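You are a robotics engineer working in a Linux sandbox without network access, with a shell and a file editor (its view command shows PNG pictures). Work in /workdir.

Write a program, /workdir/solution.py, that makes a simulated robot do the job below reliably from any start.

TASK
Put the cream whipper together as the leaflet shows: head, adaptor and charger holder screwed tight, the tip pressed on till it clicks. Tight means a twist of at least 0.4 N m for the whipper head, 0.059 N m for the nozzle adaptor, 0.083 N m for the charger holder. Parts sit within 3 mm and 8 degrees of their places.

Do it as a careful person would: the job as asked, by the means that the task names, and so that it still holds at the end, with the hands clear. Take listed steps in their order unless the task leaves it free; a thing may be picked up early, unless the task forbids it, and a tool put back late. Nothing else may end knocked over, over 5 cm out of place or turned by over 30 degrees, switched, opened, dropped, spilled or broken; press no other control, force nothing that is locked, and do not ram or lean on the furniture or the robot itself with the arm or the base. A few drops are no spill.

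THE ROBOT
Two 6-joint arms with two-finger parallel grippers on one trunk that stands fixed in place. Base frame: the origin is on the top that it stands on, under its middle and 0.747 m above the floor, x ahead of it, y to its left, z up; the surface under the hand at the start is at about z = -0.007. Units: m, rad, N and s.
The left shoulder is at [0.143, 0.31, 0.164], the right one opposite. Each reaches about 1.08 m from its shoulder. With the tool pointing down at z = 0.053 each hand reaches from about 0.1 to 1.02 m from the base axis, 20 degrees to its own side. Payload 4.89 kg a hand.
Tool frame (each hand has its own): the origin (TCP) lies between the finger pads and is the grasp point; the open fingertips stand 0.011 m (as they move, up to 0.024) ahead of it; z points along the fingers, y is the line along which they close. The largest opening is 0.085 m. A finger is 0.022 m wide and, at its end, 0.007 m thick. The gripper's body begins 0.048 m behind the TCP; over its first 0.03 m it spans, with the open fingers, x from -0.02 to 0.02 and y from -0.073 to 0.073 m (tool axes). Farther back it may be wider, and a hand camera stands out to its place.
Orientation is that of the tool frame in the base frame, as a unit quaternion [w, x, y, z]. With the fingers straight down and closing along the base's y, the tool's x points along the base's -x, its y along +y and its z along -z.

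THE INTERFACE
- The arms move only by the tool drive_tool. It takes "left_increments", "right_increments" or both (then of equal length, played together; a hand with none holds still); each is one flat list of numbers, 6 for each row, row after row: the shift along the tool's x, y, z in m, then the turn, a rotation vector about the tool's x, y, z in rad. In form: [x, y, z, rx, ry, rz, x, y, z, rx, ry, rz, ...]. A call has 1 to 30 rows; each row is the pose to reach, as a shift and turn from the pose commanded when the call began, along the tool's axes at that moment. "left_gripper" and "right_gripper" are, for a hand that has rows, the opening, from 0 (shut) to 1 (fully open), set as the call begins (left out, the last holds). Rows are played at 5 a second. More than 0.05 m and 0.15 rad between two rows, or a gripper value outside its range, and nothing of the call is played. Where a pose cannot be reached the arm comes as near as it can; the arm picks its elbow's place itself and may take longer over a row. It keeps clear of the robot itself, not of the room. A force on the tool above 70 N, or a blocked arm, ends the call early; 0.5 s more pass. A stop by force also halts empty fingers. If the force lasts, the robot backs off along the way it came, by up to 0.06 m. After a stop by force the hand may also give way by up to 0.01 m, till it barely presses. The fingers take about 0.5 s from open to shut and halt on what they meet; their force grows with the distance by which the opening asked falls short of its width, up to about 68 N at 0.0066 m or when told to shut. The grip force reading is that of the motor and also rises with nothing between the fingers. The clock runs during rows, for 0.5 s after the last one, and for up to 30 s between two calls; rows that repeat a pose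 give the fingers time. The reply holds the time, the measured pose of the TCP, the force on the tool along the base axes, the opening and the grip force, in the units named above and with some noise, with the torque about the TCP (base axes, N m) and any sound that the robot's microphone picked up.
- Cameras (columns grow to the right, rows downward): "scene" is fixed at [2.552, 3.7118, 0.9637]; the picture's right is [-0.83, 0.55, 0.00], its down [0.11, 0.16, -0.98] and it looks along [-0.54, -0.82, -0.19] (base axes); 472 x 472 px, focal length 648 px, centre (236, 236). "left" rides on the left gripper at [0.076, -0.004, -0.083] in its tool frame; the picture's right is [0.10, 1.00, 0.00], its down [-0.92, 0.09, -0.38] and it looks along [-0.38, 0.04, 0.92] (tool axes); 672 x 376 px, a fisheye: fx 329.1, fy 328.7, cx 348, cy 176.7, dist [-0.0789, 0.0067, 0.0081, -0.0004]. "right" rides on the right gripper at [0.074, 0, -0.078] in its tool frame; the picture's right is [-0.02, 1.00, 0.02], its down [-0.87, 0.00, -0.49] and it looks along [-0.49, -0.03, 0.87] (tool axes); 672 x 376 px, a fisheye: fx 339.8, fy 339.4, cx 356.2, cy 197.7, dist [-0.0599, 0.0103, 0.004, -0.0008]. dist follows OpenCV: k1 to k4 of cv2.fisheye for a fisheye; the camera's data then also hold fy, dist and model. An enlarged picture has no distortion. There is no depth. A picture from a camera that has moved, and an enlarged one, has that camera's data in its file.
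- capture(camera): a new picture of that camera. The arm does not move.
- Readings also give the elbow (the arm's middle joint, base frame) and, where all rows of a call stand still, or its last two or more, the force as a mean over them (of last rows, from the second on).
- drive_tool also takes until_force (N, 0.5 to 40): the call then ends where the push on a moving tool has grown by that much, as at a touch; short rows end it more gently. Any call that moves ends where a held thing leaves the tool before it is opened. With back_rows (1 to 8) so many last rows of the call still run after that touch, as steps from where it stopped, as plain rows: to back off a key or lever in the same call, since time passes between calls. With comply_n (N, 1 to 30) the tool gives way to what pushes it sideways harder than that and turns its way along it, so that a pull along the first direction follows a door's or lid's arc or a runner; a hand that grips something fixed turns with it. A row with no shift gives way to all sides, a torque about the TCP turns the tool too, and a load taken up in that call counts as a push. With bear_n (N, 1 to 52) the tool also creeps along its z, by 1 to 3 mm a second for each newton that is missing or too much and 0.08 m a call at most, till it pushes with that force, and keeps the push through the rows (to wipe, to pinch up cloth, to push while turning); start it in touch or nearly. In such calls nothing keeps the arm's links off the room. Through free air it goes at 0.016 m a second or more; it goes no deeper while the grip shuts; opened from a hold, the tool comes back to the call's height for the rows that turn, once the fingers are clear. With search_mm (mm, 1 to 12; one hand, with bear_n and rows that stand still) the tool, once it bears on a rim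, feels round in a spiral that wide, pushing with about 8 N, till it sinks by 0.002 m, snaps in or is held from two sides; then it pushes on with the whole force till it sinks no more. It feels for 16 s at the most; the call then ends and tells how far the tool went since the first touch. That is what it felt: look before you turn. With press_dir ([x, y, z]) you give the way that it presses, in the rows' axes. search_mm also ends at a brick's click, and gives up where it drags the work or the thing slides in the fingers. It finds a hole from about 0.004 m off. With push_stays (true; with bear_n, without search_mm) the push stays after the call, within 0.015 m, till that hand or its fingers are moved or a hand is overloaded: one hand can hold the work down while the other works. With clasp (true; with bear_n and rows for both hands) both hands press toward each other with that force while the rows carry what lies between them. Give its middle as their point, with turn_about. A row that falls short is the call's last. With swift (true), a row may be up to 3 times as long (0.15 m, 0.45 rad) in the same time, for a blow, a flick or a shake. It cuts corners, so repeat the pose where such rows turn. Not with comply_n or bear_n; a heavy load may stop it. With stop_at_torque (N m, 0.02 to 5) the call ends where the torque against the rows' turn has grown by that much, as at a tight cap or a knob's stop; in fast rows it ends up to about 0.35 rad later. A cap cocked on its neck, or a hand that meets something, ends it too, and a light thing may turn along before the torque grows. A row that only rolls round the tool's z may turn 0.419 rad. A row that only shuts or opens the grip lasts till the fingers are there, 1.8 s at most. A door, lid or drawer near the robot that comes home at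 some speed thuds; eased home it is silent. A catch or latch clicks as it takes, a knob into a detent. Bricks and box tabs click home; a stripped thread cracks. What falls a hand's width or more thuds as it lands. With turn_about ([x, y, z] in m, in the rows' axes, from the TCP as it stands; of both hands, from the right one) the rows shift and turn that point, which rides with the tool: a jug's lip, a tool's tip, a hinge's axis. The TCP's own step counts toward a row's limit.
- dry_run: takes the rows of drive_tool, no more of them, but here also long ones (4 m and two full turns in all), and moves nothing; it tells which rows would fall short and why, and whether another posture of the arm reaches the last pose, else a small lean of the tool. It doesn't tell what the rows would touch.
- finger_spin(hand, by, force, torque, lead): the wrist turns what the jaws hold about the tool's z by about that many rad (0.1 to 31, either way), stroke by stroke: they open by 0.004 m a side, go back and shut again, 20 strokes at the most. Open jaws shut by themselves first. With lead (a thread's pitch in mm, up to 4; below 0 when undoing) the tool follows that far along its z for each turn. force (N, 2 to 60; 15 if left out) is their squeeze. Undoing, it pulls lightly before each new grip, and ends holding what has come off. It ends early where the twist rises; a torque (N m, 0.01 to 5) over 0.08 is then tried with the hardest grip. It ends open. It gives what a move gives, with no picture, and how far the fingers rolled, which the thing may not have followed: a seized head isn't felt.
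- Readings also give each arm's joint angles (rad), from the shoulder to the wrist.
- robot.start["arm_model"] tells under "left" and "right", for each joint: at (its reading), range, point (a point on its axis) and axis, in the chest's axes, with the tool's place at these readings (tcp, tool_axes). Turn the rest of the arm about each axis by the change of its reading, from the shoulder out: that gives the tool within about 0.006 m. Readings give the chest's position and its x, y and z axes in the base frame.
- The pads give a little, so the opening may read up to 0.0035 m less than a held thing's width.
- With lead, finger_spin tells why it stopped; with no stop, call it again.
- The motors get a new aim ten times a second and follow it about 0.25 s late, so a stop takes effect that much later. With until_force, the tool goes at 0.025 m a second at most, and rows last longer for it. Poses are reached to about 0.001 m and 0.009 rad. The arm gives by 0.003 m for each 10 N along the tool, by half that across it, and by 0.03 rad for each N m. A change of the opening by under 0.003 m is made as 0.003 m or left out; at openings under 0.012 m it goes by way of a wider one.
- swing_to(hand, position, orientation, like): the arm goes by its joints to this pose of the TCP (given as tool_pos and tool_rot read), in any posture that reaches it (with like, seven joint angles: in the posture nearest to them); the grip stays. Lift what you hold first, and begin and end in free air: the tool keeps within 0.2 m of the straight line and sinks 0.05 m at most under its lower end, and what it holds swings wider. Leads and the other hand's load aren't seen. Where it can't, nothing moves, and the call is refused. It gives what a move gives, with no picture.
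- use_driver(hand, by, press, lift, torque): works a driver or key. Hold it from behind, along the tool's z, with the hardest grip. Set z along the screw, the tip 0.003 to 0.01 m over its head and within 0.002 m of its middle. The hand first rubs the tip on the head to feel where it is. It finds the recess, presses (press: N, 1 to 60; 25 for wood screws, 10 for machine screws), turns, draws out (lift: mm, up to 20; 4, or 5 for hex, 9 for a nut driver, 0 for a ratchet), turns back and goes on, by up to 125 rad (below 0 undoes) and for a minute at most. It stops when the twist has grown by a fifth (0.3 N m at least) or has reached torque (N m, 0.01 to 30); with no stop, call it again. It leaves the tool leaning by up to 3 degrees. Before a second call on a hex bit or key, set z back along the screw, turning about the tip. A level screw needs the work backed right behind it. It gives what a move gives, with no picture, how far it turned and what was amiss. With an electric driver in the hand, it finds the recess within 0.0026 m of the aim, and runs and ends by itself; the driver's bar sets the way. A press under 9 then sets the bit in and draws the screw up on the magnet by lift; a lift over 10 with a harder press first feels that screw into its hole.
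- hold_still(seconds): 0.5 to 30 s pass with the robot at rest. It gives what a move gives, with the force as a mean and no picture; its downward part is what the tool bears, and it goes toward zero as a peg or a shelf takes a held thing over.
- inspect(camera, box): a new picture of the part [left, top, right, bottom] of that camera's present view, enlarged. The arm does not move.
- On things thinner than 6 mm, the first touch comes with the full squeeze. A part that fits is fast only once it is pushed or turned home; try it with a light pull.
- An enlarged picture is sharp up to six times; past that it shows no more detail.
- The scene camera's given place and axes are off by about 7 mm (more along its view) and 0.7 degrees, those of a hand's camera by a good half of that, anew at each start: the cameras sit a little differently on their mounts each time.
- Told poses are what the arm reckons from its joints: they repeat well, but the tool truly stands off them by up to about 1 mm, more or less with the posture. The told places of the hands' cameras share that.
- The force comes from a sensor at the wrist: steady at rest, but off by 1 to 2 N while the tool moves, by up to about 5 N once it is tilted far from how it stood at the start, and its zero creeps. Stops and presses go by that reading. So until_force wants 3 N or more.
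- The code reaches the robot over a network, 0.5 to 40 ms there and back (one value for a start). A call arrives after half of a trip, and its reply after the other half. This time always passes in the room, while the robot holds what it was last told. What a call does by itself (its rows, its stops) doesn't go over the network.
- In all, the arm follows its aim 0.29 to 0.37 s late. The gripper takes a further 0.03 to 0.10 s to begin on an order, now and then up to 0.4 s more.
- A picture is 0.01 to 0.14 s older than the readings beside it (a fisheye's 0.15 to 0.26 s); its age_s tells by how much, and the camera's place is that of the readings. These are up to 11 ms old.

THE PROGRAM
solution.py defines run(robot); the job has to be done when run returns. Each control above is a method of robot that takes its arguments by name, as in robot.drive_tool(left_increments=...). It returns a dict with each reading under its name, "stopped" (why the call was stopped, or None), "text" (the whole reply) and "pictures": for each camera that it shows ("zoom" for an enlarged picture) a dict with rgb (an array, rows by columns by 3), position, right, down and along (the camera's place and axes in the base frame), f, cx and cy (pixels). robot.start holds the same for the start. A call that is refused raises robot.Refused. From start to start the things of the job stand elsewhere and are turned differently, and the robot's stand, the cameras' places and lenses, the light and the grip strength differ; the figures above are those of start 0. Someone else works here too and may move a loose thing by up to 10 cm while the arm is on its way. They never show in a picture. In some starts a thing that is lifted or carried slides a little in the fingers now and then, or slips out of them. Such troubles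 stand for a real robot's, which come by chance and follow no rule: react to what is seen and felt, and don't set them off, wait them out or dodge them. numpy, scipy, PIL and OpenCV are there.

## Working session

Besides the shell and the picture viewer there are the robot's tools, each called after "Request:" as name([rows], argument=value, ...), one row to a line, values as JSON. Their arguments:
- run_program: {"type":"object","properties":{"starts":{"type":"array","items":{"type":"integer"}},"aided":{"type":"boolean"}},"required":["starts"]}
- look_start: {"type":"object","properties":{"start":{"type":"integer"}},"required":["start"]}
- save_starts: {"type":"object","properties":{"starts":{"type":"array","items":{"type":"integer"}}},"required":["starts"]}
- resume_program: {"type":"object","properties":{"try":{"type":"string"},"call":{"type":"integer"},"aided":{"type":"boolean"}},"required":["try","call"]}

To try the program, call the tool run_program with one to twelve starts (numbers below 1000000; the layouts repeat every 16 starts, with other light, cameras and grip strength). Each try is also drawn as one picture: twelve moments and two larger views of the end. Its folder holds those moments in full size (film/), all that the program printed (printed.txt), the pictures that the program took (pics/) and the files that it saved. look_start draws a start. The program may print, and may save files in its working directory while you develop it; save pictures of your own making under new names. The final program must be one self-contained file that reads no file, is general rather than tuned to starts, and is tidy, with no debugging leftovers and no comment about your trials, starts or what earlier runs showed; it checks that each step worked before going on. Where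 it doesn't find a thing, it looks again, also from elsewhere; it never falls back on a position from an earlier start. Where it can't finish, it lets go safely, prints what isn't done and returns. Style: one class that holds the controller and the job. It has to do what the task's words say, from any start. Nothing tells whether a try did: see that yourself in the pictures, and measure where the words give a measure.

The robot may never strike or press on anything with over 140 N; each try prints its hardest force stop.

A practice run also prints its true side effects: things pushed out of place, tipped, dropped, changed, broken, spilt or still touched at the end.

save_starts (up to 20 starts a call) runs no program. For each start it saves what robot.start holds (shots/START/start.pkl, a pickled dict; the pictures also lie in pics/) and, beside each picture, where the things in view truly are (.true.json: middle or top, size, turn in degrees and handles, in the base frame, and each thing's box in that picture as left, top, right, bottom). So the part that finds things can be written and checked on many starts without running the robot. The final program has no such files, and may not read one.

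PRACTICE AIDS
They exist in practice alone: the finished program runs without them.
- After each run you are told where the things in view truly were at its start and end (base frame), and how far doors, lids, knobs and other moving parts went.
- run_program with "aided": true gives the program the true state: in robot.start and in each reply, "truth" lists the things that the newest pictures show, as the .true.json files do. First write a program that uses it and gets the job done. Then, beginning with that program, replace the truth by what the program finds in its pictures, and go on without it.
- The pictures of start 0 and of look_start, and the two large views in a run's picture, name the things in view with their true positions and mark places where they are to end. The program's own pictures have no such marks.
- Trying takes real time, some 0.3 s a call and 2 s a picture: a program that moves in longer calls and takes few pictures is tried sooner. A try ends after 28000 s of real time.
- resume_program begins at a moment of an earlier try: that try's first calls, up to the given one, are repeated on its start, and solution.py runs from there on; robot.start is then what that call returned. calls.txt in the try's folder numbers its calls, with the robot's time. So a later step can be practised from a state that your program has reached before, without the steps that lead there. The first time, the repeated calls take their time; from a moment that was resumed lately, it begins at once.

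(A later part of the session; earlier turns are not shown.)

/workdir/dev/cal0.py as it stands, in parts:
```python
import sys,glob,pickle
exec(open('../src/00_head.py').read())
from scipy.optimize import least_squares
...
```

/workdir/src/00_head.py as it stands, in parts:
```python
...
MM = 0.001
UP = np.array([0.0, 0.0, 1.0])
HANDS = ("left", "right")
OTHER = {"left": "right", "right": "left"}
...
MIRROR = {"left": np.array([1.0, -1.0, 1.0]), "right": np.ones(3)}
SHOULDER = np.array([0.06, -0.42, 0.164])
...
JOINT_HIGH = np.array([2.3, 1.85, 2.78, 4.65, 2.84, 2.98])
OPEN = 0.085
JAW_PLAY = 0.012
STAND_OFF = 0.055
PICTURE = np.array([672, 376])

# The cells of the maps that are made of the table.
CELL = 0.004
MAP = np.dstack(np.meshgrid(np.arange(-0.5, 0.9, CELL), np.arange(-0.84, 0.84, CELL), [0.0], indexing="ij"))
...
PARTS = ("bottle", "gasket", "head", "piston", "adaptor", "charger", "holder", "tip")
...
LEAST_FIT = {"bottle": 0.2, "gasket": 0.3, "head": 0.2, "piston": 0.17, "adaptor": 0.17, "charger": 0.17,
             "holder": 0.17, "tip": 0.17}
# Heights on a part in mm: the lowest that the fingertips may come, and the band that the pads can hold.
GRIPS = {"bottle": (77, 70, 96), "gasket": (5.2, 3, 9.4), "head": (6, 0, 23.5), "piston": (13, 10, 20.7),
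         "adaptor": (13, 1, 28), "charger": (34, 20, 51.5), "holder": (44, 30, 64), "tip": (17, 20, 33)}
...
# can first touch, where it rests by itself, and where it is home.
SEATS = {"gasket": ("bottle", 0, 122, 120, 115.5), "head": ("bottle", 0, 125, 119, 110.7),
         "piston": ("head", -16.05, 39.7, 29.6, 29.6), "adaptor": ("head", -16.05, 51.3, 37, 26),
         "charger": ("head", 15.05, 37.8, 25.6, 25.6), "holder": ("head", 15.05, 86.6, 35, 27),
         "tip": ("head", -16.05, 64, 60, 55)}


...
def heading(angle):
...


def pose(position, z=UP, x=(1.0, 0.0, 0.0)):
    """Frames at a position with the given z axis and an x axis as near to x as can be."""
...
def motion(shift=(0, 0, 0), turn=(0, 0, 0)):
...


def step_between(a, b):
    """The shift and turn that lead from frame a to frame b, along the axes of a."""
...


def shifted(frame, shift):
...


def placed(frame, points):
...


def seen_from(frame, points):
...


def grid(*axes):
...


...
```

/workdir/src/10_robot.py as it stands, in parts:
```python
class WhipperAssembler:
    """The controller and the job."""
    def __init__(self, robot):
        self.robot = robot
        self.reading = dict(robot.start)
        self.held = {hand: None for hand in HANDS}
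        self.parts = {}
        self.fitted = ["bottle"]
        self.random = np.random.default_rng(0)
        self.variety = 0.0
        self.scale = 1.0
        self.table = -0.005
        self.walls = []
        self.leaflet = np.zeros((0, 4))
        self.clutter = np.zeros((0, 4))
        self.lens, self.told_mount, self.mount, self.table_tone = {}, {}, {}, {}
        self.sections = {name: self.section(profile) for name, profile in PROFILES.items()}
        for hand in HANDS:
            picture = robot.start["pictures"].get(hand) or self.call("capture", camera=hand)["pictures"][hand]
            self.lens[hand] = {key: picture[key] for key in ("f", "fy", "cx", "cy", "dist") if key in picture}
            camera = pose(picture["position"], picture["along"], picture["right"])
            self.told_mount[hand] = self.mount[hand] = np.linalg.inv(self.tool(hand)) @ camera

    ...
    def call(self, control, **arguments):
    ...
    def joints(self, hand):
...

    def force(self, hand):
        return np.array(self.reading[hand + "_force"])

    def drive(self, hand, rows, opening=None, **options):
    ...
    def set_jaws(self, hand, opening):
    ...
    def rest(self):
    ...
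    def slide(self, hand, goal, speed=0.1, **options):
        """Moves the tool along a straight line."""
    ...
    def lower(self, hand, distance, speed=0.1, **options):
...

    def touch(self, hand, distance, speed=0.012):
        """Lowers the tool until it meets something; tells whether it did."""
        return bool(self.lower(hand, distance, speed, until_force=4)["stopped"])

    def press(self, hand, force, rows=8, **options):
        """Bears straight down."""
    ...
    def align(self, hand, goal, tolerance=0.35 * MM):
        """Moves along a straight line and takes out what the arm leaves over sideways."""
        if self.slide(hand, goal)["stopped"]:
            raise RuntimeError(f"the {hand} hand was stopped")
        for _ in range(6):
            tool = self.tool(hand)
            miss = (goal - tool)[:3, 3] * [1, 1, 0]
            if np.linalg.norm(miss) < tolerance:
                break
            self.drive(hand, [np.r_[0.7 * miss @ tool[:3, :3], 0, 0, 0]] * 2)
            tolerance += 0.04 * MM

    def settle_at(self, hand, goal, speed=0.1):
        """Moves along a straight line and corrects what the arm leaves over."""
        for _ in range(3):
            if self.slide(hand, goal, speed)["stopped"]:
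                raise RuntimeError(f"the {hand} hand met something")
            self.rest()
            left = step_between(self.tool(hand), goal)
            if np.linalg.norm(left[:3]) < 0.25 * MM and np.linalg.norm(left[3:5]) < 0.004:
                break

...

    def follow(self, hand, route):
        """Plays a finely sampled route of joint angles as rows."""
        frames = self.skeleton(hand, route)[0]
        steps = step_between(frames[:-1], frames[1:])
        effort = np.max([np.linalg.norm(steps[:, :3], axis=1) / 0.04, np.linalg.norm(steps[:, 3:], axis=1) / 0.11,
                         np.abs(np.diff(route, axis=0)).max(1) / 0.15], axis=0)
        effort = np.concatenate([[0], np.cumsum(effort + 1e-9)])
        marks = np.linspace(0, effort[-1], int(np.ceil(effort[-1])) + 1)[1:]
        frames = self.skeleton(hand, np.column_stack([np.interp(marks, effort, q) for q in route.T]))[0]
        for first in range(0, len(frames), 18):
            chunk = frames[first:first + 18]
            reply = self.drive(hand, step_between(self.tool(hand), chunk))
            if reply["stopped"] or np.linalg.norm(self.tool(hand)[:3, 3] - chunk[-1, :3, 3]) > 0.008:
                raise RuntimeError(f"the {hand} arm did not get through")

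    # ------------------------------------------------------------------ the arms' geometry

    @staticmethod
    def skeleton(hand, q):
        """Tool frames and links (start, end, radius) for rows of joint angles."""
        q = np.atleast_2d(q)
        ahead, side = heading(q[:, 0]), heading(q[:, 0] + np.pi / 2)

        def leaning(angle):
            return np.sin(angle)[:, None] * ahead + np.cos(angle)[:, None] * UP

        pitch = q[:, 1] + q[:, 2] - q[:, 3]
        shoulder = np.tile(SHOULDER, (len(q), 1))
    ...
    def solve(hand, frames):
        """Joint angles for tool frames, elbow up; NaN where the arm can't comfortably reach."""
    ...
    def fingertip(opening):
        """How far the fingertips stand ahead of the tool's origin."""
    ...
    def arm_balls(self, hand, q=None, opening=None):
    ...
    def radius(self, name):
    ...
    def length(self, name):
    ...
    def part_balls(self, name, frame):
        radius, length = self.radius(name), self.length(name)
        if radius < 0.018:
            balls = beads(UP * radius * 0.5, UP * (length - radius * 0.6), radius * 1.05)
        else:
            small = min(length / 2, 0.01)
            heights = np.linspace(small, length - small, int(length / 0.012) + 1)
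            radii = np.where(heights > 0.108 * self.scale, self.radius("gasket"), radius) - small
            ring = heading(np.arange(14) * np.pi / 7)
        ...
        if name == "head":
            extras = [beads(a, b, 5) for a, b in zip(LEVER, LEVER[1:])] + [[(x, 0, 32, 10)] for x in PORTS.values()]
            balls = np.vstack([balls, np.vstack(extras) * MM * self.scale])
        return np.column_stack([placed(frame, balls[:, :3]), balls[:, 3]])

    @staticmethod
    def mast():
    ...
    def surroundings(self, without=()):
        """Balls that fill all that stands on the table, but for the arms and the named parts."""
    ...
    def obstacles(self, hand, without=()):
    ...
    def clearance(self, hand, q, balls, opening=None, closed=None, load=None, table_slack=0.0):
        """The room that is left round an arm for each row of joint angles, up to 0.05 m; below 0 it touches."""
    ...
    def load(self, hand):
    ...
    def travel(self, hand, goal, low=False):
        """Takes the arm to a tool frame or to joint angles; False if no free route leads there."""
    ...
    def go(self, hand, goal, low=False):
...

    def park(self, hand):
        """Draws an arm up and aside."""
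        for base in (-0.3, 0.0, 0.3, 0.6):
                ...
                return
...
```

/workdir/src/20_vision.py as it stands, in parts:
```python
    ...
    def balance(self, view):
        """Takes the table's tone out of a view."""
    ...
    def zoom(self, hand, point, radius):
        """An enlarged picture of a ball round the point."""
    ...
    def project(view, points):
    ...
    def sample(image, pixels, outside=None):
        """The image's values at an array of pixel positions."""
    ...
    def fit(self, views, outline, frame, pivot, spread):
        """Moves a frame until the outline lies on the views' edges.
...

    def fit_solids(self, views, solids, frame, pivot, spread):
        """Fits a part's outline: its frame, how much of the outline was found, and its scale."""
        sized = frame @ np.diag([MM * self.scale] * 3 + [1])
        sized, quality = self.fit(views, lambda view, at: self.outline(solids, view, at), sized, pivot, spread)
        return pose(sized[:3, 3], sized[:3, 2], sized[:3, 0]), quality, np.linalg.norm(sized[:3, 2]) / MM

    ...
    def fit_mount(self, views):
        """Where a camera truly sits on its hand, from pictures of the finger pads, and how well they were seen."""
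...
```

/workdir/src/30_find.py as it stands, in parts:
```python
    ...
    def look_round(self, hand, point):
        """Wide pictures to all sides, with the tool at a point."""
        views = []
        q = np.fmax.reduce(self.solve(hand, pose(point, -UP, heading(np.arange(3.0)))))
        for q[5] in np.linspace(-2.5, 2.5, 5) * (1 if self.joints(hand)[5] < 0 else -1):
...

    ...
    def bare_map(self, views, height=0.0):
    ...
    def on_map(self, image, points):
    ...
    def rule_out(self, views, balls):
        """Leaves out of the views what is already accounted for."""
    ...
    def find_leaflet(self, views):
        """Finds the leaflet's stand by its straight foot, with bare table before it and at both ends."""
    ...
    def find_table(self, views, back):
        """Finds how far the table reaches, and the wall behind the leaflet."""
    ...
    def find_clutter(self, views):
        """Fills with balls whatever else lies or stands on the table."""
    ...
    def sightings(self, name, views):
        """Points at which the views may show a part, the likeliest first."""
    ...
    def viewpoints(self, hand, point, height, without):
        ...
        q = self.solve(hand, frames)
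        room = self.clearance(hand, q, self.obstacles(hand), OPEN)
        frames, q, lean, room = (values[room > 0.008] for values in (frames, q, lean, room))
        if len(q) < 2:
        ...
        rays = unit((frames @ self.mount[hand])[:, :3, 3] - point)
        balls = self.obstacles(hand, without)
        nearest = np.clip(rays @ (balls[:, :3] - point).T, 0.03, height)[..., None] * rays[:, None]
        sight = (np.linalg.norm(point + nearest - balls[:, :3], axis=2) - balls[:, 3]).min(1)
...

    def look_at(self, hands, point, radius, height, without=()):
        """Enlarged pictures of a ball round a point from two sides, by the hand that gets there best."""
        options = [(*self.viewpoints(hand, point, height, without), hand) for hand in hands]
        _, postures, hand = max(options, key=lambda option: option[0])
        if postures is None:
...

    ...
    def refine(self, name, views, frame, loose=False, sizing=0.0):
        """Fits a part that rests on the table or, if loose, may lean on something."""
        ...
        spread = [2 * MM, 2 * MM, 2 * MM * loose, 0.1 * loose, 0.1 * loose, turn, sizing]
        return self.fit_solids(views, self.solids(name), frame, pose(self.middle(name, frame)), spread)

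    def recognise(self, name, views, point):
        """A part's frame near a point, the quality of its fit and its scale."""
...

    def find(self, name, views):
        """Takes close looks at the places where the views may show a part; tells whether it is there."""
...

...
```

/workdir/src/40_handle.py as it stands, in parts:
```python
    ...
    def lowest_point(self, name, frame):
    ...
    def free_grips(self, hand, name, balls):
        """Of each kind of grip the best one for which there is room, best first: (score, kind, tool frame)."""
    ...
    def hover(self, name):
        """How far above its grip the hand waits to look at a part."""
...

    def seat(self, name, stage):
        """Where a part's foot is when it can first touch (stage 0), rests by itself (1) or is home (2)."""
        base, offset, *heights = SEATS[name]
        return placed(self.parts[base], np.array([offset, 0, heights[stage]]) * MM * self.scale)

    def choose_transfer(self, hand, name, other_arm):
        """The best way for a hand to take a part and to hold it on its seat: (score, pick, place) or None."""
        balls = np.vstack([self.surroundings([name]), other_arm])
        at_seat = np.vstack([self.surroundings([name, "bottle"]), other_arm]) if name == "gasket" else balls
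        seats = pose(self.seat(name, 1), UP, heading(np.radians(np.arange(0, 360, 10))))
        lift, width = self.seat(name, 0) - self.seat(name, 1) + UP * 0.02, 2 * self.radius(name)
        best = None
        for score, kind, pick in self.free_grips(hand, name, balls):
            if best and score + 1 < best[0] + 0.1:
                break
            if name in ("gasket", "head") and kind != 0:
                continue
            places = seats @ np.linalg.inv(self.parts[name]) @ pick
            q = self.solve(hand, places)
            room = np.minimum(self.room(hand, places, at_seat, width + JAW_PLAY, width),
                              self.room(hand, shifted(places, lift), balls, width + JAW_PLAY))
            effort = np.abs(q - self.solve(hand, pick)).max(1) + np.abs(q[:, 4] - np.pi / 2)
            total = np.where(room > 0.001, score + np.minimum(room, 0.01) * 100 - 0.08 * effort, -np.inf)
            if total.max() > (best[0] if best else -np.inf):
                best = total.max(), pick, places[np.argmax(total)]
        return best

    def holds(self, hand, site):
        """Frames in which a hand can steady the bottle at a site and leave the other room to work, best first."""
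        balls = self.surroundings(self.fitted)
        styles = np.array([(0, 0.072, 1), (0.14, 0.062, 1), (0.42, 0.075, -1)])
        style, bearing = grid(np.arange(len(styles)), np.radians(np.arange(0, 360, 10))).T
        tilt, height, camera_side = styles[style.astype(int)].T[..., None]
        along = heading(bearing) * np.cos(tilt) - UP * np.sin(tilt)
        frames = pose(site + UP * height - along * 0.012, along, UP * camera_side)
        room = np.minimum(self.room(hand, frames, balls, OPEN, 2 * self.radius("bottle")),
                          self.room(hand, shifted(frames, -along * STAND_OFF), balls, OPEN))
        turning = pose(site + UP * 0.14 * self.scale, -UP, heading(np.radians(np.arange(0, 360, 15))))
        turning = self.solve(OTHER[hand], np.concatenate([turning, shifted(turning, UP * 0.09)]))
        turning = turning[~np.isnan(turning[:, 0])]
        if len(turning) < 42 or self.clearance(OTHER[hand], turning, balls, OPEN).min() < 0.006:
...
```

View /workdir/start0/pics/000_right.png

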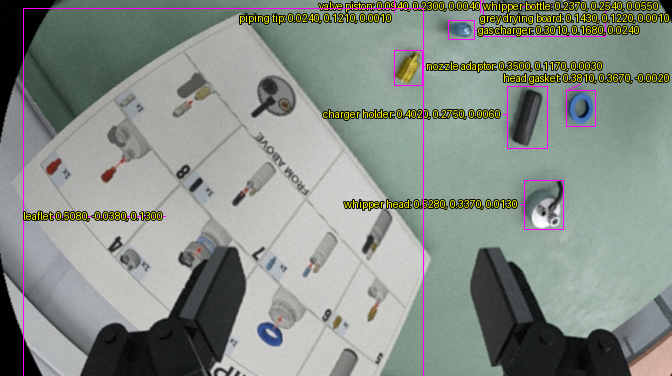

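```bash
cd /workdir && cp -r src /tmp/src_before && python3 - <<'EOF'
import re
def sub(path, old, new, count=1):
    s=open(path).read(); assert old in s, (path, old[:60]); open(path,'w').write(s.replace(old,new,count))
H='src/00_head.py'; R='src/10_robot.py'; V='src/20_vision.py'; F='src/30_find.py'; A='src/40_handle.py'
sub(H,'PICTURE = np.array([672, 376])\n','''HOLD_HEIGHT, HOLD_SHORT = 0.072, 0.012
LOOKOUT = np.array([0.24, -0.15, 0.38])
PICTURE = np.array([672, 376])
ATTEMPTS = 10
''')
sub(H,'"gasket": (5.2, 3, 9.4)','"gasket": (4.3, 3, 9.4)')
sub(H,'125, 119, 110.7)','125, 119, 110.4)')
sub(H,'51.3, 37, 26)','51.3, 32.5, 26)'); sub(H,'86.6, 35, 27)','86.6, 33.5, 27.4)')
sub(H,'''64, 60, 55)}
''','''64, 60, 56)}

# The twist in N m from which a part counts as tight.
TWISTS = {"head": 0.4, "adaptor": 0.059, "holder": 0.083}

# How far from upright, in degrees, a part may be put down on the table, the best first.
TILTS = {"bottle": (0, 90), "gasket": (0, 30, 60, 75, 85), "head": (0, 20, 40, 90), "piston": (90, 0),
         "adaptor": (0, 90), "charger": (90, 0), "holder": (0, 90), "tip": (0, 90)}
''')
sub(R,'''        self.held = {hand: None for hand in HANDS}
        self.parts = {}
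        self.fitted = ["bottle"]
''','''        self.held = {hand: None for hand in HANDS}
        self.worker = self.helper = self.hold = self.site = None
        self.parts, self.last_seen = {}, {}
        self.fitted = {"bottle": np.eye(4)}
''')
sub(R,'self.scale = 1.0\n        self.table = -0.005\n','self.scale = 1.05\n        self.table = -0.005\n        self.edge_distance = np.zeros(MAP.shape[:2])\n')
s=open(R).read()
a=s.index('    def settle_at'); b=s.index('    def follow')
s=s[:a]+'''    def turn(self, hand, centre, angle, sink=0.0, **options):
        """Turns the tool clockwise about the vertical through a point."""
        tool = self.tool(hand)
        down, count = -UP @ tool[:3, :3], int(np.ceil(abs(angle) / 0.1))
        rows = np.outer(np.arange(1, count + 1) / count, np.r_[down * sink, down * angle])
        return self.drive(hand, rows, turn_about=seen_from(tool, centre).tolist(), **options)

'''+s[b:]
a=s.index('    def park')
s=s[:a]+'''    def parking(self, hand):
        """A posture with the arm drawn up and aside."""
        postures = np.array([(base, -0.2, 0.95, 0.75, np.pi / 2, 0.0) for base in (-0.3, 0.0, 0.3, 0.6)])
        return postures[np.argmax(np.minimum(self.clearance(hand, postures, self.surroundings(), OPEN), 0.03))]

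    def park(self, hand):
        posture = self.parking(hand)
        if not self.held[hand] and np.abs(self.joints(hand) - posture).max() > 0.03:
            self.travel(hand, posture)

    def standing_by(self, hand):
        """Balls that fill an arm as it stands while the other one works."""
        return self.arm_balls(hand, None if self.held[hand] else self.parking(hand))

'''
open(R,'w').write(s)
sub(R,'''    def force(self, hand):
        return np.array(self.reading[hand + "_force"])
''','''    def twist(self, hand):
        return self.reading[hand + "_ft_torque"][2]

    @staticmethod
    def roll_left(hand, q):
        """How far a wrist can still turn clockwise."""
        return JOINT_HIGH[5] - q[..., 5] * MIRROR[hand][1]
''')
sub(R,'''    def touch(self''','''    def withdraw(self, hand, shift):
        """Moves an empty hand away; a call ends early where the fingers part from a thing."""
        goal = shifted(self.tool(hand), shift)
        for _ in range(2):
            if not self.slide(hand, goal)["stopped"]:
                break

    def touch(self''')
sub(R,'''        if self.slide(hand, goal)["stopped"]:
            raise RuntimeError(f"the {hand} hand was stopped")
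''','''        if self.slide(hand, goal)["stopped"] or np.linalg.norm((goal - self.tool(hand))[:3, 3]) > 3 * MM:
            raise RuntimeError(f"the {hand} hand did not get there")
''')
sub(V,'''    @staticmethod
    def solids(name):
        """The round things that make up a part, each with its frame in mm."""''','''    def solids(self, name):
        """The round things that make up a part and what is fitted on it, each with its frame in mm."""''')
sub(V,'''LEVER[1:])]
        return found''','''LEVER[1:])]
        for part, (base, *_) in SEATS.items():
            if base == name and part in self.fitted:
                found.append((part, motion(seen_from(self.fitted[name], self.fitted[part][:3, 3]) / MM / self.scale)))
        return found''')
sub(V,'''    def fit_solids(self, views, solids, frame, pivot, spread):
        """Fits a part's outline: its frame, how much of the outline was found, and its scale."""
        sized = frame @ np.diag([MM * self.scale] * 3 + [1])
''','''    def fit_part(self, views, name, frame, pivot, spread, squash=1.0):
        """Fits a part's outline: its frame, how much of the outline was found, and its scale."""
        solids = self.solids(name)
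        sized = frame @ np.diag([*(np.array([1, squash, 1]) * MM * self.scale), 1])
''')
sub(F,'self.fit_solids(views, self.solids(name), frame, pose(self.middle(name, frame)), spread)','self.fit_part(views, name, frame, pose(self.middle(name, frame)), spread)')
sub(F,'''        room = self.clearance(hand, q, self.obstacles(hand), OPEN)
''','''        other_arm = self.standing_by(OTHER[hand])
        room = self.clearance(hand, q, np.vstack([self.surroundings(), other_arm]), OPEN)
''')
sub(F,'''        balls = self.obstacles(hand, without)
''','''        balls = np.vstack([self.surroundings(without), other_arm])
''')
sub(F,'''    def look_at(self, hands, point, radius, height, without=()):''','''    def look_at(self, point, radius, height, without=()):''')
sub(F,'''hand) for hand in hands]
        _, postures''','''hand) for hand in HANDS if not self.held[hand]]
        _, postures''')
sub(F,'''        views = []
        for q in postures:''','''        self.park(OTHER[hand])
        views = []
        for q in postures:''')
s=open(F).read(); a=s.index('    def find(self')
s=s[:a]+'''    def examine(self, name, point):
        """Takes a close look at a place; tells whether the part rests there."""
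        middle = point + UP * (0.07 if name == "bottle" else 0.015)
        try:
            views = self.look_at(middle, max(self.length(name) / 2, 1.2 * self.radius(name)) + 0.022, 0.15)
        except RuntimeError:
            return False
        frame, quality, scale = self.recognise(name, views, point)
        if quality > LEAST_FIT[name]:
            self.scale = scale
            self.note(name, frame)
        return name in self.parts

    def find(self, name, views):
        """Examines the places where the views may show a part; tells whether it is at one of them."""
        return any(self.examine(name, point) for point in self.sightings(name, views))

    def search(self, name):
        """Looks for a part where it was last, then from above that place, then from elsewhere."""
        lookouts = grid([0.15, 0.45], [-0.35, 0.0, 0.35], [0.38])
        lookouts[:, :2] += self.random.normal(size=(6, 2)) * 0.15 * self.variety
        if name in self.last_seen:
            last = self.last_seen[name]
            if last[2] < self.table + 0.03 and self.examine(name, np.r_[last[:2], self.table]):
                return True
            if self.hold is not None and name in SEATS and np.linalg.norm((last - self.seat(name, 2))[:2]) < 0.02:
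                if self.examine(name, self.seat(name, 2)):
                    return True
            lookouts = np.vstack([np.r_[last[:2], 0.32], lookouts[np.argsort(np.linalg.norm(lookouts - last, axis=1))]])
        for point in lookouts:
            free = [hand for hand in HANDS if not self.held[hand]]
            hand = min(free, key=lambda hand: abs(np.linalg.norm((point - SHOULDER * MIRROR[hand])[:2]) - 0.55))
            self.park(OTHER[hand])
            self.set_jaws(hand, OPEN)
            views = self.look_round(hand, point)
            self.rule_out(views, self.surroundings())
            if len(views) > 1 and self.find(name, views):
                return True
        return False

    def note(self, name, frame):
        """Notes where a part is; what is fitted together moves as one."""
        self.parts[name] = frame
        if name in self.fitted:
            bottle = frame @ np.linalg.inv(self.fitted[name])
            self.parts.update({part: bottle @ local for part, local in self.fitted.items()})

    def forget(self, name):
        for part in self.fitted if name in self.fitted else [name]:
            frame = self.parts.pop(part)
            self.last_seen[part] = np.r_[self.middle(part, frame)[:2], self.lowest_point(part, frame)]

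    def zoom_on(self, hand, name, frame):
        self.rest()
        return self.zoom(hand, self.middle(name, frame), max(0.6 * self.length(name), 1.5 * self.radius(name)) + 0.008)

    def sight(self, hand, name):
        """Measures a part afresh from where the hand is, and makes sure that it has stayed in place."""
        before = self.parts[name]
        frame, quality, _ = self.refine(name, [self.zoom_on(hand, name, before)], before)
        if quality < LEAST_FIT[name] or np.linalg.norm(self.middle(name, frame) - self.middle(name, before)) > 5 * MM:
            self.forget(name)
            raise RuntimeError(f"the {name} is no longer where it was")
        self.note(name, frame)

    def measure(self, name):
        """Sees from two sides exactly where the top of the bottle, or the head on it, is."""
        frame = self.parts[name]
        top = placed(frame, UP * self.length(name))
        stacked = [part for part in self.parts if part in self.fitted or self.on_seat(part)]
        summit = max(self.parts[part][2, 3] + self.length(part) for part in stacked)
        views = self.look_at(top + UP * 0.01, 0.048, max(summit - top[2] + 0.03, 0.055), stacked)
        spread = [2 * MM, 2 * MM, 1.5 * MM, 0, 0, 0.1 * (name == "head"), 0]
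        starts = [frame @ motion(turn=UP * angle) for angle in (0, -0.35, 0.35)[:3 if name == "head" else 1]]
        frame, quality, _ = max((self.fit_part(views, name, start, pose(top), spread) for start in starts),
                                key=lambda fit: fit[1])
        if quality < LEAST_FIT[name]:
            raise RuntimeError(f"the {name} can't be made out")
        self.note(name, frame)
'''
open(F,'w').write(s)
s=open(A).read(); a=s.index('    def seat(self')
s=s[:a]+'''    def seat(self, name, stage):
        """Where a part's foot is when it can first touch (stage 0), rests by itself (1) or is home (2)."""
        base, offset, *heights = SEATS[name]
        frame = self.parts[base] if base in self.fitted else pose(self.seat(base, 2))
        return placed(frame, np.array([offset, 0, heights[stage]]) * MM * self.scale)

    def on_seat(self, name):
        frame = self.parts[name]
        miss = frame[:3, 3] - self.seat(name, 1)
        return frame[2, 2] > 0.985 and np.hypot(*miss[:2]) < 3 * MM and -15 * MM < miss[2] < 8 * MM

    def choose_place(self, hand, name, grip, q, other_arm):
        """The best frame in which a hand, coming from q, holds a part on its seat: (score, frame)."""
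        balls = np.vstack([self.surroundings([name]), other_arm])
        at_seat = np.vstack([self.surroundings([name, "bottle", "gasket"]), other_arm])
        places = pose(self.seat(name, 1), UP, heading(np.radians(np.arange(0, 360, 10)))) @ np.linalg.inv(grip)
        lift, width = self.seat(name, 0) - self.seat(name, 1) + UP * 0.02, 2 * self.radius(name)
        room = np.minimum(self.room(hand, places, at_seat, width + JAW_PLAY, width),
                          self.room(hand, shifted(places, lift), balls, width + JAW_PLAY))
        apart = self.room(hand, places, other_arm, width + JAW_PLAY)
        there = self.solve(hand, places)
        effort = np.abs(there - q).max(1) + np.abs(there[:, 4] - np.pi / 2)
        if name == "head":
            effort += 4 * np.maximum(3 - self.roll_left(hand, there), 0)
        score = 100 * np.minimum(room - 0.01, 0) + 50 * np.minimum(apart - 0.035, 0) - 0.08 * effort
        score = np.where(room > 0.001, score, -np.inf)
        return score.max(), places[np.argmax(score)]

    def choose_pick(self, hand, name, other_arm):
        """The best grip with which a hand can take a part straight to its seat, or None."""
        best, chosen = -np.inf, None
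        for score, kind, pick in self.free_grips(hand, name, np.vstack([self.surroundings([name]), other_arm])):
            if score > best + 0.1 and (kind == 0 or name not in ("gasket", "head")):
                grip = np.linalg.inv(pick) @ self.parts[name]
                score += self.choose_place(hand, name, grip, self.solve(hand, pick), other_arm)[0]
                if score > best:
                    best, chosen = score, pick
        return chosen

    def free_spots(self, balls):
        """Points on the table, and how much room there is round each."""
        spots = grid(np.arange(0.1, 0.7, 0.035), np.arange(-0.56, 0.57, 0.035), [self.table])
        low = balls[balls[:, 2] < self.table + 0.3]
        room = [(np.linalg.norm(spots[:, None, :2] - low[:, :2], axis=2) - low[:, 3]).min(1),
                self.on_map(self.edge_distance, spots) - 0.04]
        return spots, np.min(room + [distance - spots @ normal for normal, distance in self.walls], 0)

    def choose_move(self, name, spots, hands):
        """The best way to put a part down at one of the spots, as near upright as can be: (hand, pick, place)."""
        frame, width = self.parts[name], 2 * self.radius(name)
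        tilts = np.append(np.radians(TILTS[name]), np.arccos(np.clip(frame[2, 2], -1, 1)))
        spot, bearing = grid(np.arange(len(spots)), np.radians(np.arange(0, 360, 20))).T
        stands = pose(spots[spot.astype(int)], UP, heading(bearing))
        best, chosen = -np.inf, None
        for hand in hands:
            balls = np.vstack([self.surroundings([name]), self.standing_by(OTHER[hand])])
            options = itertools.product(enumerate(tilts), self.free_grips(hand, name, balls), (1, -1))
            for (rank, tilt), (score, _, pick), sign in options:
                score -= rank + 3 * (tilt > 1.5 and rank > 0)
                if score < best + 0.1 or tilt == 0 and sign < 0:
                    continue
                turn = motion(turn=(0, sign * tilt, 0)) @ np.linalg.inv(self.gripped(name, pick))
                turn = shifted(turn, -np.r_[self.middle(name, turn @ frame)[:2], self.lowest_point(name, turn @ frame)])
                if (turn @ pick)[2, 2] > 0.01:
                    continue
                places = stands @ turn @ pick
                there = self.solve(hand, places)
                room = np.minimum(self.clearance(hand, there, balls, width + JAW_PLAY, width, table_slack=0.002),
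                                  self.room(hand, shifted(places, UP * self.hover(name)), balls, width + JAW_PLAY))
                effort = np.abs(there - self.solve(hand, pick)).max(1) + np.abs(there[:, 4] - np.pi / 2)
                total = np.where(room > 0.001, score + 100 * np.minimum(room - 0.01, 0) - 0.08 * effort, -np.inf)
                if total.max() > best:
                    best, chosen = total.max(), (hand, pick, places[np.argmax(total)])
        return chosen

    def gripped(self, name, tool):
        """A part's frame, turned about its axis so that y is the line along which the fingers close."""
        frame = self.parts[name]
        return pose(frame[:3, 3], frame[:3, 2], np.cross(tool[:3, 1], frame[:3, 2]))

    def holds(self, hand, sites, loose):
        """Frames in which a hand can steady the bottle at one of the sites: (merit, the site's index, frame)."""
        balls = np.vstack([self.surroundings(self.fitted), self.arm_balls(OTHER[hand], self.parking(OTHER[hand]))])
        index, bearing = grid(np.arange(len(sites)), np.radians(np.arange(0, 360, 12))).T
        index, along = index.astype(int), heading(bearing)
        frames = pose(sites[index] + UP * HOLD_HEIGHT - along * HOLD_SHORT, along, UP)
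        room = np.minimum(self.room(hand, frames, balls, OPEN, 2 * self.radius("bottle")),
                          self.room(hand, shifted(frames, -along * STAND_OFF), balls, OPEN))
        offsets = (loose - sites[index, None]) * [1, 1, 0]
        behind = np.clip(np.sum(offsets * along[:, None], 2), -0.33, 0)
        apart = np.linalg.norm(offsets - behind[..., None] * along[:, None], axis=2)
        reach = np.linalg.norm((sites[index] - SHOULDER * MIRROR[OTHER[hand]])[:, :2], axis=1)
        merit = (50 * np.minimum(room, 0.012) + 5 * np.minimum(apart - 0.15, 0).sum(1) - np.abs(reach - 0.55)
                 - 0.2 * np.abs(self.solve(hand, frames)[:, 4] - np.pi / 2) + 0.2 * along[:, 1] * MIRROR[hand][1]
                 + self.random.normal(size=len(frames)) * self.variety)
        return zip(merit[room > 0.005], index[room > 0.005], frames[room > 0.005])

    def room_to_turn(self, hand, site, other_arm):
        """Whether a hand can turn all the way round above the bottle at a site."""
        frames = pose(site + UP * 0.138 * self.scale, -UP, heading(np.radians(np.arange(0, 360, 15))))
        q = self.solve(hand, np.concatenate([frames, shifted(frames, UP * 0.12)]))
        q = q[~np.isnan(q[:, 0])]
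        return (len(q) >= 42 and self.clearance(hand, q, self.surroundings(self.fitted), OPEN).min() > 0.015
                and self.clearance(hand, q, other_arm, 0.075).min() > 0.004)

    def choose_site(self):
        """Chooses the helping hand, where the bottle is to stand, and how it is steadied there."""
        bottle = self.parts["bottle"]
        names = [name for name in self.parts if name not in self.fitted]
        loose = np.reshape([self.middle(name, self.parts[name]) for name in names], (-1, 3))
        spots, room = self.free_spots(self.surroundings(self.fitted))
        here = np.r_[bottle[:2, 3], self.table]
        sites = np.vstack([here, spots[(room > 0.06) & (len(self.fitted) == 1)]])
        moved = (np.arange(len(sites)) > 0) | (bottle[2, 2] < 0.99)
        cost = 0.8 * moved + np.linalg.norm(sites - here, axis=1)
        options, out_of_reach = [], {}
        for hand in HANDS:
            out_of_reach[hand] = sum(not self.free_grips(OTHER[hand], name, self.surroundings([name])) for name in names)
            options += [(merit - cost[index] - out_of_reach[hand], hand, index, frame)
                        for merit, index, frame in self.holds(hand, sites, loose)]
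        best, weighed = -np.inf, []
        for merit, hand, index, frame in sorted(options, key=lambda option: -option[0]):
            if merit <= best or len(weighed) >= 12:
                break
            if any(hand == earlier and np.abs(step_between(frame, other) * [8, 8, 8, 1, 1, 1]).max() < 0.45
                   for earlier, other in weighed):
                continue
            arm = self.arm_balls(hand, self.solve(hand, frame), 2 * self.radius("bottle"))
            if not self.room_to_turn(OTHER[hand], sites[index], arm):
                continue
            if moved[index] and not self.choose_move("bottle", sites[[index]], HANDS):
                weighed.append((hand, frame))
                continue
            weighed.append((hand, frame))
            self.note("bottle", pose(sites[index]) if moved[index] else bottle)
            merit += out_of_reach[hand] - sum(self.choose_pick(OTHER[hand], name, arm) is None for name in names)
            self.note("bottle", bottle)
            if merit > best:
                best, self.helper, self.worker, self.site, self.hold = merit, hand, OTHER[hand], sites[index], frame
        return best > -np.inf
'''
open(A,'w').write(s)
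EOF
cat > src/45_act.py <<'EOF'

    # ------------------------------------------------------------------ taking and putting down

    def grasp(self, hand, name, carried=False):
        """Shuts the jaws on a part and checks that it is between them."""
        self.set_jaws(hand, 0)
        tool, width, wanted = self.tool(hand), self.width(hand), 2 * self.radius(name)
        if not (0.008 if name == "gasket" else wanted - 5 * MM) < width < wanted + 3 * MM:
            self.set_jaws(hand, max(width, wanted) + JAW_PLAY)
            self.forget(name)
            raise RuntimeError(f"the {name} is not between the fingers")
        frame = np.linalg.inv(tool) @ (self.gripped(name, tool) if name == "gasket" else self.parts[name])
        if carried:
            frame = pose(frame[:3, 3] * [1, 0, 1], frame[:3, 2] * [1, 0, 1], frame[:3, 0])
        self.held[hand] = SimpleNamespace(name=name, frame=frame, width=width, pick=tool, carried=carried)

    def release(self, hand):
        """Opens the jaws and lifts them clear of the part."""
        name, frame = self.held[hand].name, self.tool(hand) @ self.held[hand].frame
        self.set_jaws(hand, 2 * self.radius(name) + JAW_PLAY)
        self.held[hand] = None
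        self.note(name, frame)
        self.withdraw(hand, UP * self.hover(name))

    def measure_grip(self, hand):
        """Sees how a carried part sits in the fingers; gives how far its foot is from where it was thought to be."""
        grip = self.held[hand]
        view = self.zoom_on(hand, grip.name, self.tool(hand) @ grip.frame)
        if abs(self.width(hand) - grip.width) > 4 * MM:
            raise RuntimeError(f"the {grip.name} has left the fingers")
        before, pivot = view.tool @ grip.frame, view.tool @ motion(UP * 0.015)
        spread = np.array([MM, 0.4 * MM, MM, 0.01, 0.05, 0.03 if grip.name == "head" else 0.01, 0])
        squash = self.width(hand) / 2 / self.radius("gasket") if grip.name == "gasket" else 1.0
        frame, quality, _ = self.fit_part([view], grip.name, before, pivot, spread, squash)
        slid = self.fit_part([view], grip.name, before, pivot, spread * [3, 1, 3, 1, 3, 1, 0], squash)
        if slid[1] > 1.15 * quality:
            frame, quality, _ = slid
        if quality < LEAST_FIT[grip.name]:
            raise RuntimeError(f"the {grip.name} can't be made out in the fingers")
        grip.frame = np.linalg.inv(view.tool) @ frame
        return np.linalg.norm((frame - before)[:3, 3])

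    def take(self, hand, name, pick):
        width, grip = 2 * self.radius(name), np.linalg.inv(self.parts[name]) @ pick
        self.park(OTHER[hand])
        self.set_jaws(hand, width + 2 * JAW_PLAY)
        self.go(hand, shifted(pick, UP * self.hover(name)))
        self.sight(hand, name)
        pick = self.parts[name] @ grip
        self.set_jaws(hand, width + JAW_PLAY)
        self.align(hand, shifted(pick, UP * (self.hover(name) - 0.012)), 0.7 * MM)
        self.lower(hand, (self.tool(hand) - pick)[2, 3], 0.025, until_force=6)
        if (self.tool(hand) - pick)[2, 3] > 3 * MM:
            self.forget(name)
            raise RuntimeError(f"the fingers met something above the {name}")
        self.grasp(hand, name, carried=True)
        self.lower(hand, -self.hover(name))
        self.measure_grip(hand)

    def put_down(self, hand, frame):
        """Puts the carried part down on the table in a given frame."""
        grip = self.held[hand]
        self.go(hand, shifted(frame, UP * 0.03) @ np.linalg.inv(grip.frame))
        self.measure_grip(hand)
        self.align(hand, shifted(frame, UP * 0.008) @ np.linalg.inv(grip.frame), 2 * MM)
        self.touch(hand, 0.012, 0.008)
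        self.release(hand)
        self.forget(grip.name)

    def relocate(self, name, spots=None):
        """Moves a part to one of the spots, or to where it is easier to take, and finds it there."""
        if spots is None:
            spots, room = self.free_spots(np.vstack([self.surroundings([name]), self.helping_arm()]))
            reach = [np.linalg.norm((spots - SHOULDER * MIRROR[hand])[:, :2], axis=1) for hand in HANDS]
            merit = np.minimum(room, 0.14) - 0.2 * np.maximum(np.abs(np.array(reach) - 0.58).max(0), 0.08)
            spots = spots[np.argsort(-merit - self.random.normal(size=len(spots)) * (0.005 + 0.03 * self.variety))[:8]]
        move = self.choose_move(name, spots, [hand for hand in HANDS if not self.held[hand]])
        if not move and self.steadied():
            self.let_go()
            move = self.choose_move(name, spots, HANDS)
        if not move:
            raise RuntimeError(f"no hand can take the {name}")
        hand, pick, place = move
        frame = place @ np.linalg.inv(pick) @ self.parts[name]
        self.take(hand, name, pick)
        self.put_down(hand, frame)
        self.locate(name)

    def locate(self, name):
        if name not in self.parts and not self.search(name):
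            self.let_go()
            raise RuntimeError(f"the {name} is nowhere to be seen")

    # ------------------------------------------------------------------ steadying the bottle

    def steadied(self):
        return self.helper is not None and self.held[self.helper] is not None and not self.held[self.helper].carried

    def helping_arm(self):
        """Balls that fill the helping arm while it steadies the bottle."""
        if self.hold is None:
            return np.zeros((0, 4))
        return self.arm_balls(self.helper, self.solve(self.helper, self.hold), 2 * self.radius("bottle"))

    def top_part(self):
        return "head" if "head" in self.fitted else "bottle"

    def arrange(self):
        """Sees to it that the bottle stands where one hand can steady it and the other can work on it."""
        def in_place():
            frame = self.parts["bottle"]
            return self.site is not None and frame[2, 2] > 0.99 and np.linalg.norm(frame[:3, 3] - self.site) < 0.008

        self.locate("bottle")
        for _ in range(4):
            if self.steadied() or in_place():
                return
            self.hold = self.site = None
            found = self.choose_site()
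            if len(self.fitted) > 1 and not found:
                break
            if not in_place():
                self.relocate("bottle", self.site[None] if found else None)
        raise RuntimeError("the bottle can't be steadied")

    def steady(self):
        if self.steadied():
            return
        hand = self.helper
        self.park(self.worker)
        self.set_jaws(hand, OPEN)
        self.go(hand, self.hold @ motion(-UP * STAND_OFF))
        hold = shifted(self.hold, (self.parts["bottle"][:3, 3] - self.site) * [1, 1, 0])
        self.sight(hand, self.top_part())
        self.align(hand, hold @ motion(-UP * (STAND_OFF - 0.005)), MM)
        try:
            self.align(hand, hold, MM)
            self.grasp(hand, "bottle")
        except RuntimeError:
            self.set_jaws(hand, OPEN)
            self.withdraw(hand, -hold[:3, 2] * STAND_OFF)
            raise

    def let_go(self):
        if self.steadied():
            self.park(self.worker)
            self.set_jaws(self.helper, OPEN)
            self.held[self.helper] = None
            self.withdraw(self.helper, -self.hold[:3, 2] * STAND_OFF)

    # ------------------------------------------------------------------ fitting the parts

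    def foot_above(self, hand, stage):
        grip = self.held[hand]
        return (self.tool(hand) @ grip.frame)[2, 3] - self.seat(grip.name, stage)[2]

    def set_on(self, name):
        """Carries the part in the working hand to its seat and lowers it as far as it goes."""
        hand, grip = self.worker, self.held[self.worker]
        for _ in range(4):
            score, place = self.choose_place(hand, name, grip.frame, self.joints(hand), self.helping_arm())
            if score == -np.inf:
                raise RuntimeError(f"the {name} can't be set on in this grip")
            self.go(hand, shifted(place, self.seat(name, 0) - self.seat(name, 1) + UP * 0.02), low=True)
            if self.measure_grip(hand) < 2 * MM:
                break
        frame = pose(self.seat(name, 0) + UP * 0.005, UP, (self.tool(hand) @ grip.frame)[:3, 0])
        self.align(hand, frame @ np.linalg.inv(grip.frame))
        self.touch(hand, self.foot_above(hand, 2) + 2 * MM)
        slack = (8 if name in ("adaptor", "holder") else 2) * MM
        if self.foot_above(hand, 1) > slack:
            self.press(hand, 10 if name in TWISTS else 20, search_mm=3)
        if abs(self.width(hand) - grip.width) > 4 * MM or self.foot_above(hand, 0) > -MM:
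            raise RuntimeError(f"the {name} did not go on")
        grip.carried = False
        self.note(name, self.tool(hand) @ grip.frame)

    def come_over(self, name, height, opening, closed, turning=False):
        """Brings the working hand, pointing down, over a part on the whipper.

        Gives how far it has to go down for the fingertips to be at a height on the part.
        """
        hand, frame = self.worker, self.parts[name]
        foot = np.r_[self.seat(name, 1)[:2], frame[2, 3]]
        frames = pose(foot + UP * (height + self.fingertip(closed)), -UP, heading(np.radians(np.arange(0, 360, 5))))
        q = self.solve(hand, frames)
        room = self.clearance(hand, q, self.obstacles(hand, [name, "bottle", "gasket"]), opening, closed)
        if name == "head":
            room[np.abs(frames[:, :3, 1] @ frame[:3, 1]) > 0.65] = -1
        ease = self.roll_left(hand, q) if turning else -np.abs(q - self.joints(hand))[:, 5]
        best = np.argmax(100 * np.minimum(room, 0.006) + 0.1 * np.nan_to_num(ease))
        if room[best] < -MM:
            raise RuntimeError(f"there is no room above the {name}")
        drop = self.length("valve port" if name == "head" else name) - height + 0.008
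        self.set_jaws(hand, opening)
        self.go(hand, shifted(frames[best], UP * (drop + 0.014)), low=True)
        self.align(hand, shifted(frames[best], UP * drop), 0.35 * MM if turning else 0.7 * MM)
        return (self.tool(hand) - frames[best])[2, 3]

    def regrip(self, name):
        """Takes a part on the whipper from above, with the wrist wound back."""
        hand, width = self.worker, 2 * self.radius(name)
        if self.held[hand]:
            self.release(hand)
        self.parts[name][2, 3] = min(self.parts[name][2, 3], self.seat(name, 1)[2])
        height = (GRIPS[name][0] + 1) * MM * self.scale
        drop = self.come_over(name, height, width + JAW_PLAY, width, turning=True)
        if self.lower(hand, drop, 0.025, until_force=6)["stopped"]:
            self.forget(name)
            raise RuntimeError(f"the fingers met something above the {name}")
        self.grasp(hand, name)

    def wind_down(self, name):
        """Screws a part down in long strokes until the twist rises."""
        hand = self.worker
        for _ in range(16):
            if not self.held[hand] or self.roll_left(hand, self.joints(hand)) < 0.5:
                self.regrip(name)
            angle = min(self.roll_left(hand, self.joints(hand)), 2.99)
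            if self.turn(hand, self.seat(name, 1), angle, 0.39 * MM * self.scale * angle, stop_at_torque=0.3)["stopped"]:
                break
        self.regrip(name)

    def spin_down(self, name):
        """Spins a light part down between the fingers until the twist rises."""
        hand = self.worker
        self.regrip(name)
        self.call("finger_spin", hand=hand, by=26, force=15, torque=0.1, lead=2.0 * self.scale)
        self.note(name, self.tool(hand) @ self.held[hand].frame)
        self.held[hand] = None
        if self.roll_left(hand, self.joints(hand)) < 0.7:
            self.turn(hand, self.tool(hand)[:3, 3], -1.2)
        self.grasp(hand, name)

    def tighten(self, name, unloaded):
        """Twists the held part a little at a time, well past tight; gives the twist that it took."""
        hand, twists = self.worker, [0.0]
        for _ in range(25):
            self.drive(hand, [(0, 0, 0, 0, 0, 0.02)] * 3)
            twists.append(self.twist(hand) - unloaded)
            if min(twists[-2:]) > max(1.6 * TWISTS[name], TWISTS[name] + 0.07):
                break
        return sorted(twists)[-2]

    def feel_top(self, name, force=0):
        """Finds a part's height with the fingertips on its top, after pushing it with a force."""
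        hand = self.worker
        opening = 0.03 * self.scale if name == "gasket" else 0.0
        self.come_over(name, self.length(name), opening, opening)
        to_foot = self.fingertip(opening) + self.length(name)
        touched = self.touch(hand, self.tool(hand)[2, 3] - to_foot - self.seat(name, 2)[2] + 5 * MM)
        if touched and force:
            self.press(hand, force)
        foot = np.r_[self.seat(name, 2)[:2], self.tool(hand)[2, 3] - to_foot]
        self.withdraw(hand, UP * 0.04)
        self.note(name, pose(foot))
        if not touched:
            self.forget(name)
            raise RuntimeError(f"the {name} is not on its seat")

    def fasten(self, name):
        """Screws or pushes a part home and checks that it got there."""
        hand = self.worker
        if name in TWISTS:
            (self.wind_down if name == "head" else self.spin_down)(name)
            twist = self.tighten(name, 0.0)
            self.release(hand)
            self.rest()
            twist -= self.twist(hand)
            (self.measure if name == "head" else self.feel_top)(name)
            if twist < 1.2 * TWISTS[name]:
                raise RuntimeError(f"the {name} is not tight")
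        else:
            if self.held[hand]:
                self.release(hand)
            self.feel_top(name, 10 if name == "charger" else 50)
        if abs(self.parts[name][2, 3] - self.seat(name, 2)[2]) > (6 if name == "holder" else 2.5) * MM:
            raise RuntimeError(f"the {name} is not home")
        self.fitted[name] = np.linalg.inv(self.parts["bottle"]) @ self.parts[name]
EOF
cat > src/50_job.py <<'EOF'

    # ------------------------------------------------------------------ the job

    def calibrate(self, hand):
        """Learns how a camera sits on its hand and how it shows the table; gives its views all round."""
        self.set_jaws(hand, OPEN)
        pads = [self.zoom(hand, placed(self.tool(hand), (0, y, -0.005)), 0.028) for y in (-0.046, 0.046)]
        self.mount[hand], _ = self.fit_mount(pads)
        self.table_tone.pop(hand, None)
        views = self.look_round(hand, LOOKOUT * MIRROR[hand])
        tones = []
        for view in views:
            pixels = self.project(view, grid(np.arange(0.1, 0.4, 0.01), np.arange(-0.3, 0.3, 0.01), [self.table]))
            tones.append(self.sample(view.tone, pixels)[self.sample(view.clear.astype(np.float32), pixels, 0) > 0.9])
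        self.table_tone[hand] = np.median(np.vstack(tones), 0)
        for view in views:
            self.balance(view)
        return views

    def feel_table(self, views):
        """Finds the table's height with the fingertips, at a bare spot."""
        spots, room = self.free_spots(self.surroundings())
        room = np.minimum(room, self.on_map(ndimage.distance_transform_edt(self.bare_map(views) > 0.5) * CELL, spots))
        spots = spots[np.argsort(0.1 * np.linalg.norm(spots - (0.35, 0, 0), axis=1) - np.minimum(room, 0.06))[:20]]
        for spot, hand in itertools.product(spots, HANDS):
            q = self.solve(hand, pose(spot + UP * 0.045, -UP, heading(np.arange(12) * np.pi / 6)))
            free = self.clearance(hand, q, np.vstack([self.surroundings(), self.standing_by(OTHER[hand])]), 0.0) > 0.02
            if free.any():
                self.park(OTHER[hand])
                self.set_jaws(hand, 0)
                self.go(hand, min(q[free], key=lambda posture: np.abs(posture - self.joints(hand)).max()))
                touched = self.touch(hand, 0.04)
                height = self.tool(hand)[2, 3] - self.fingertip(0.0)
                self.withdraw(hand, UP * 0.05)
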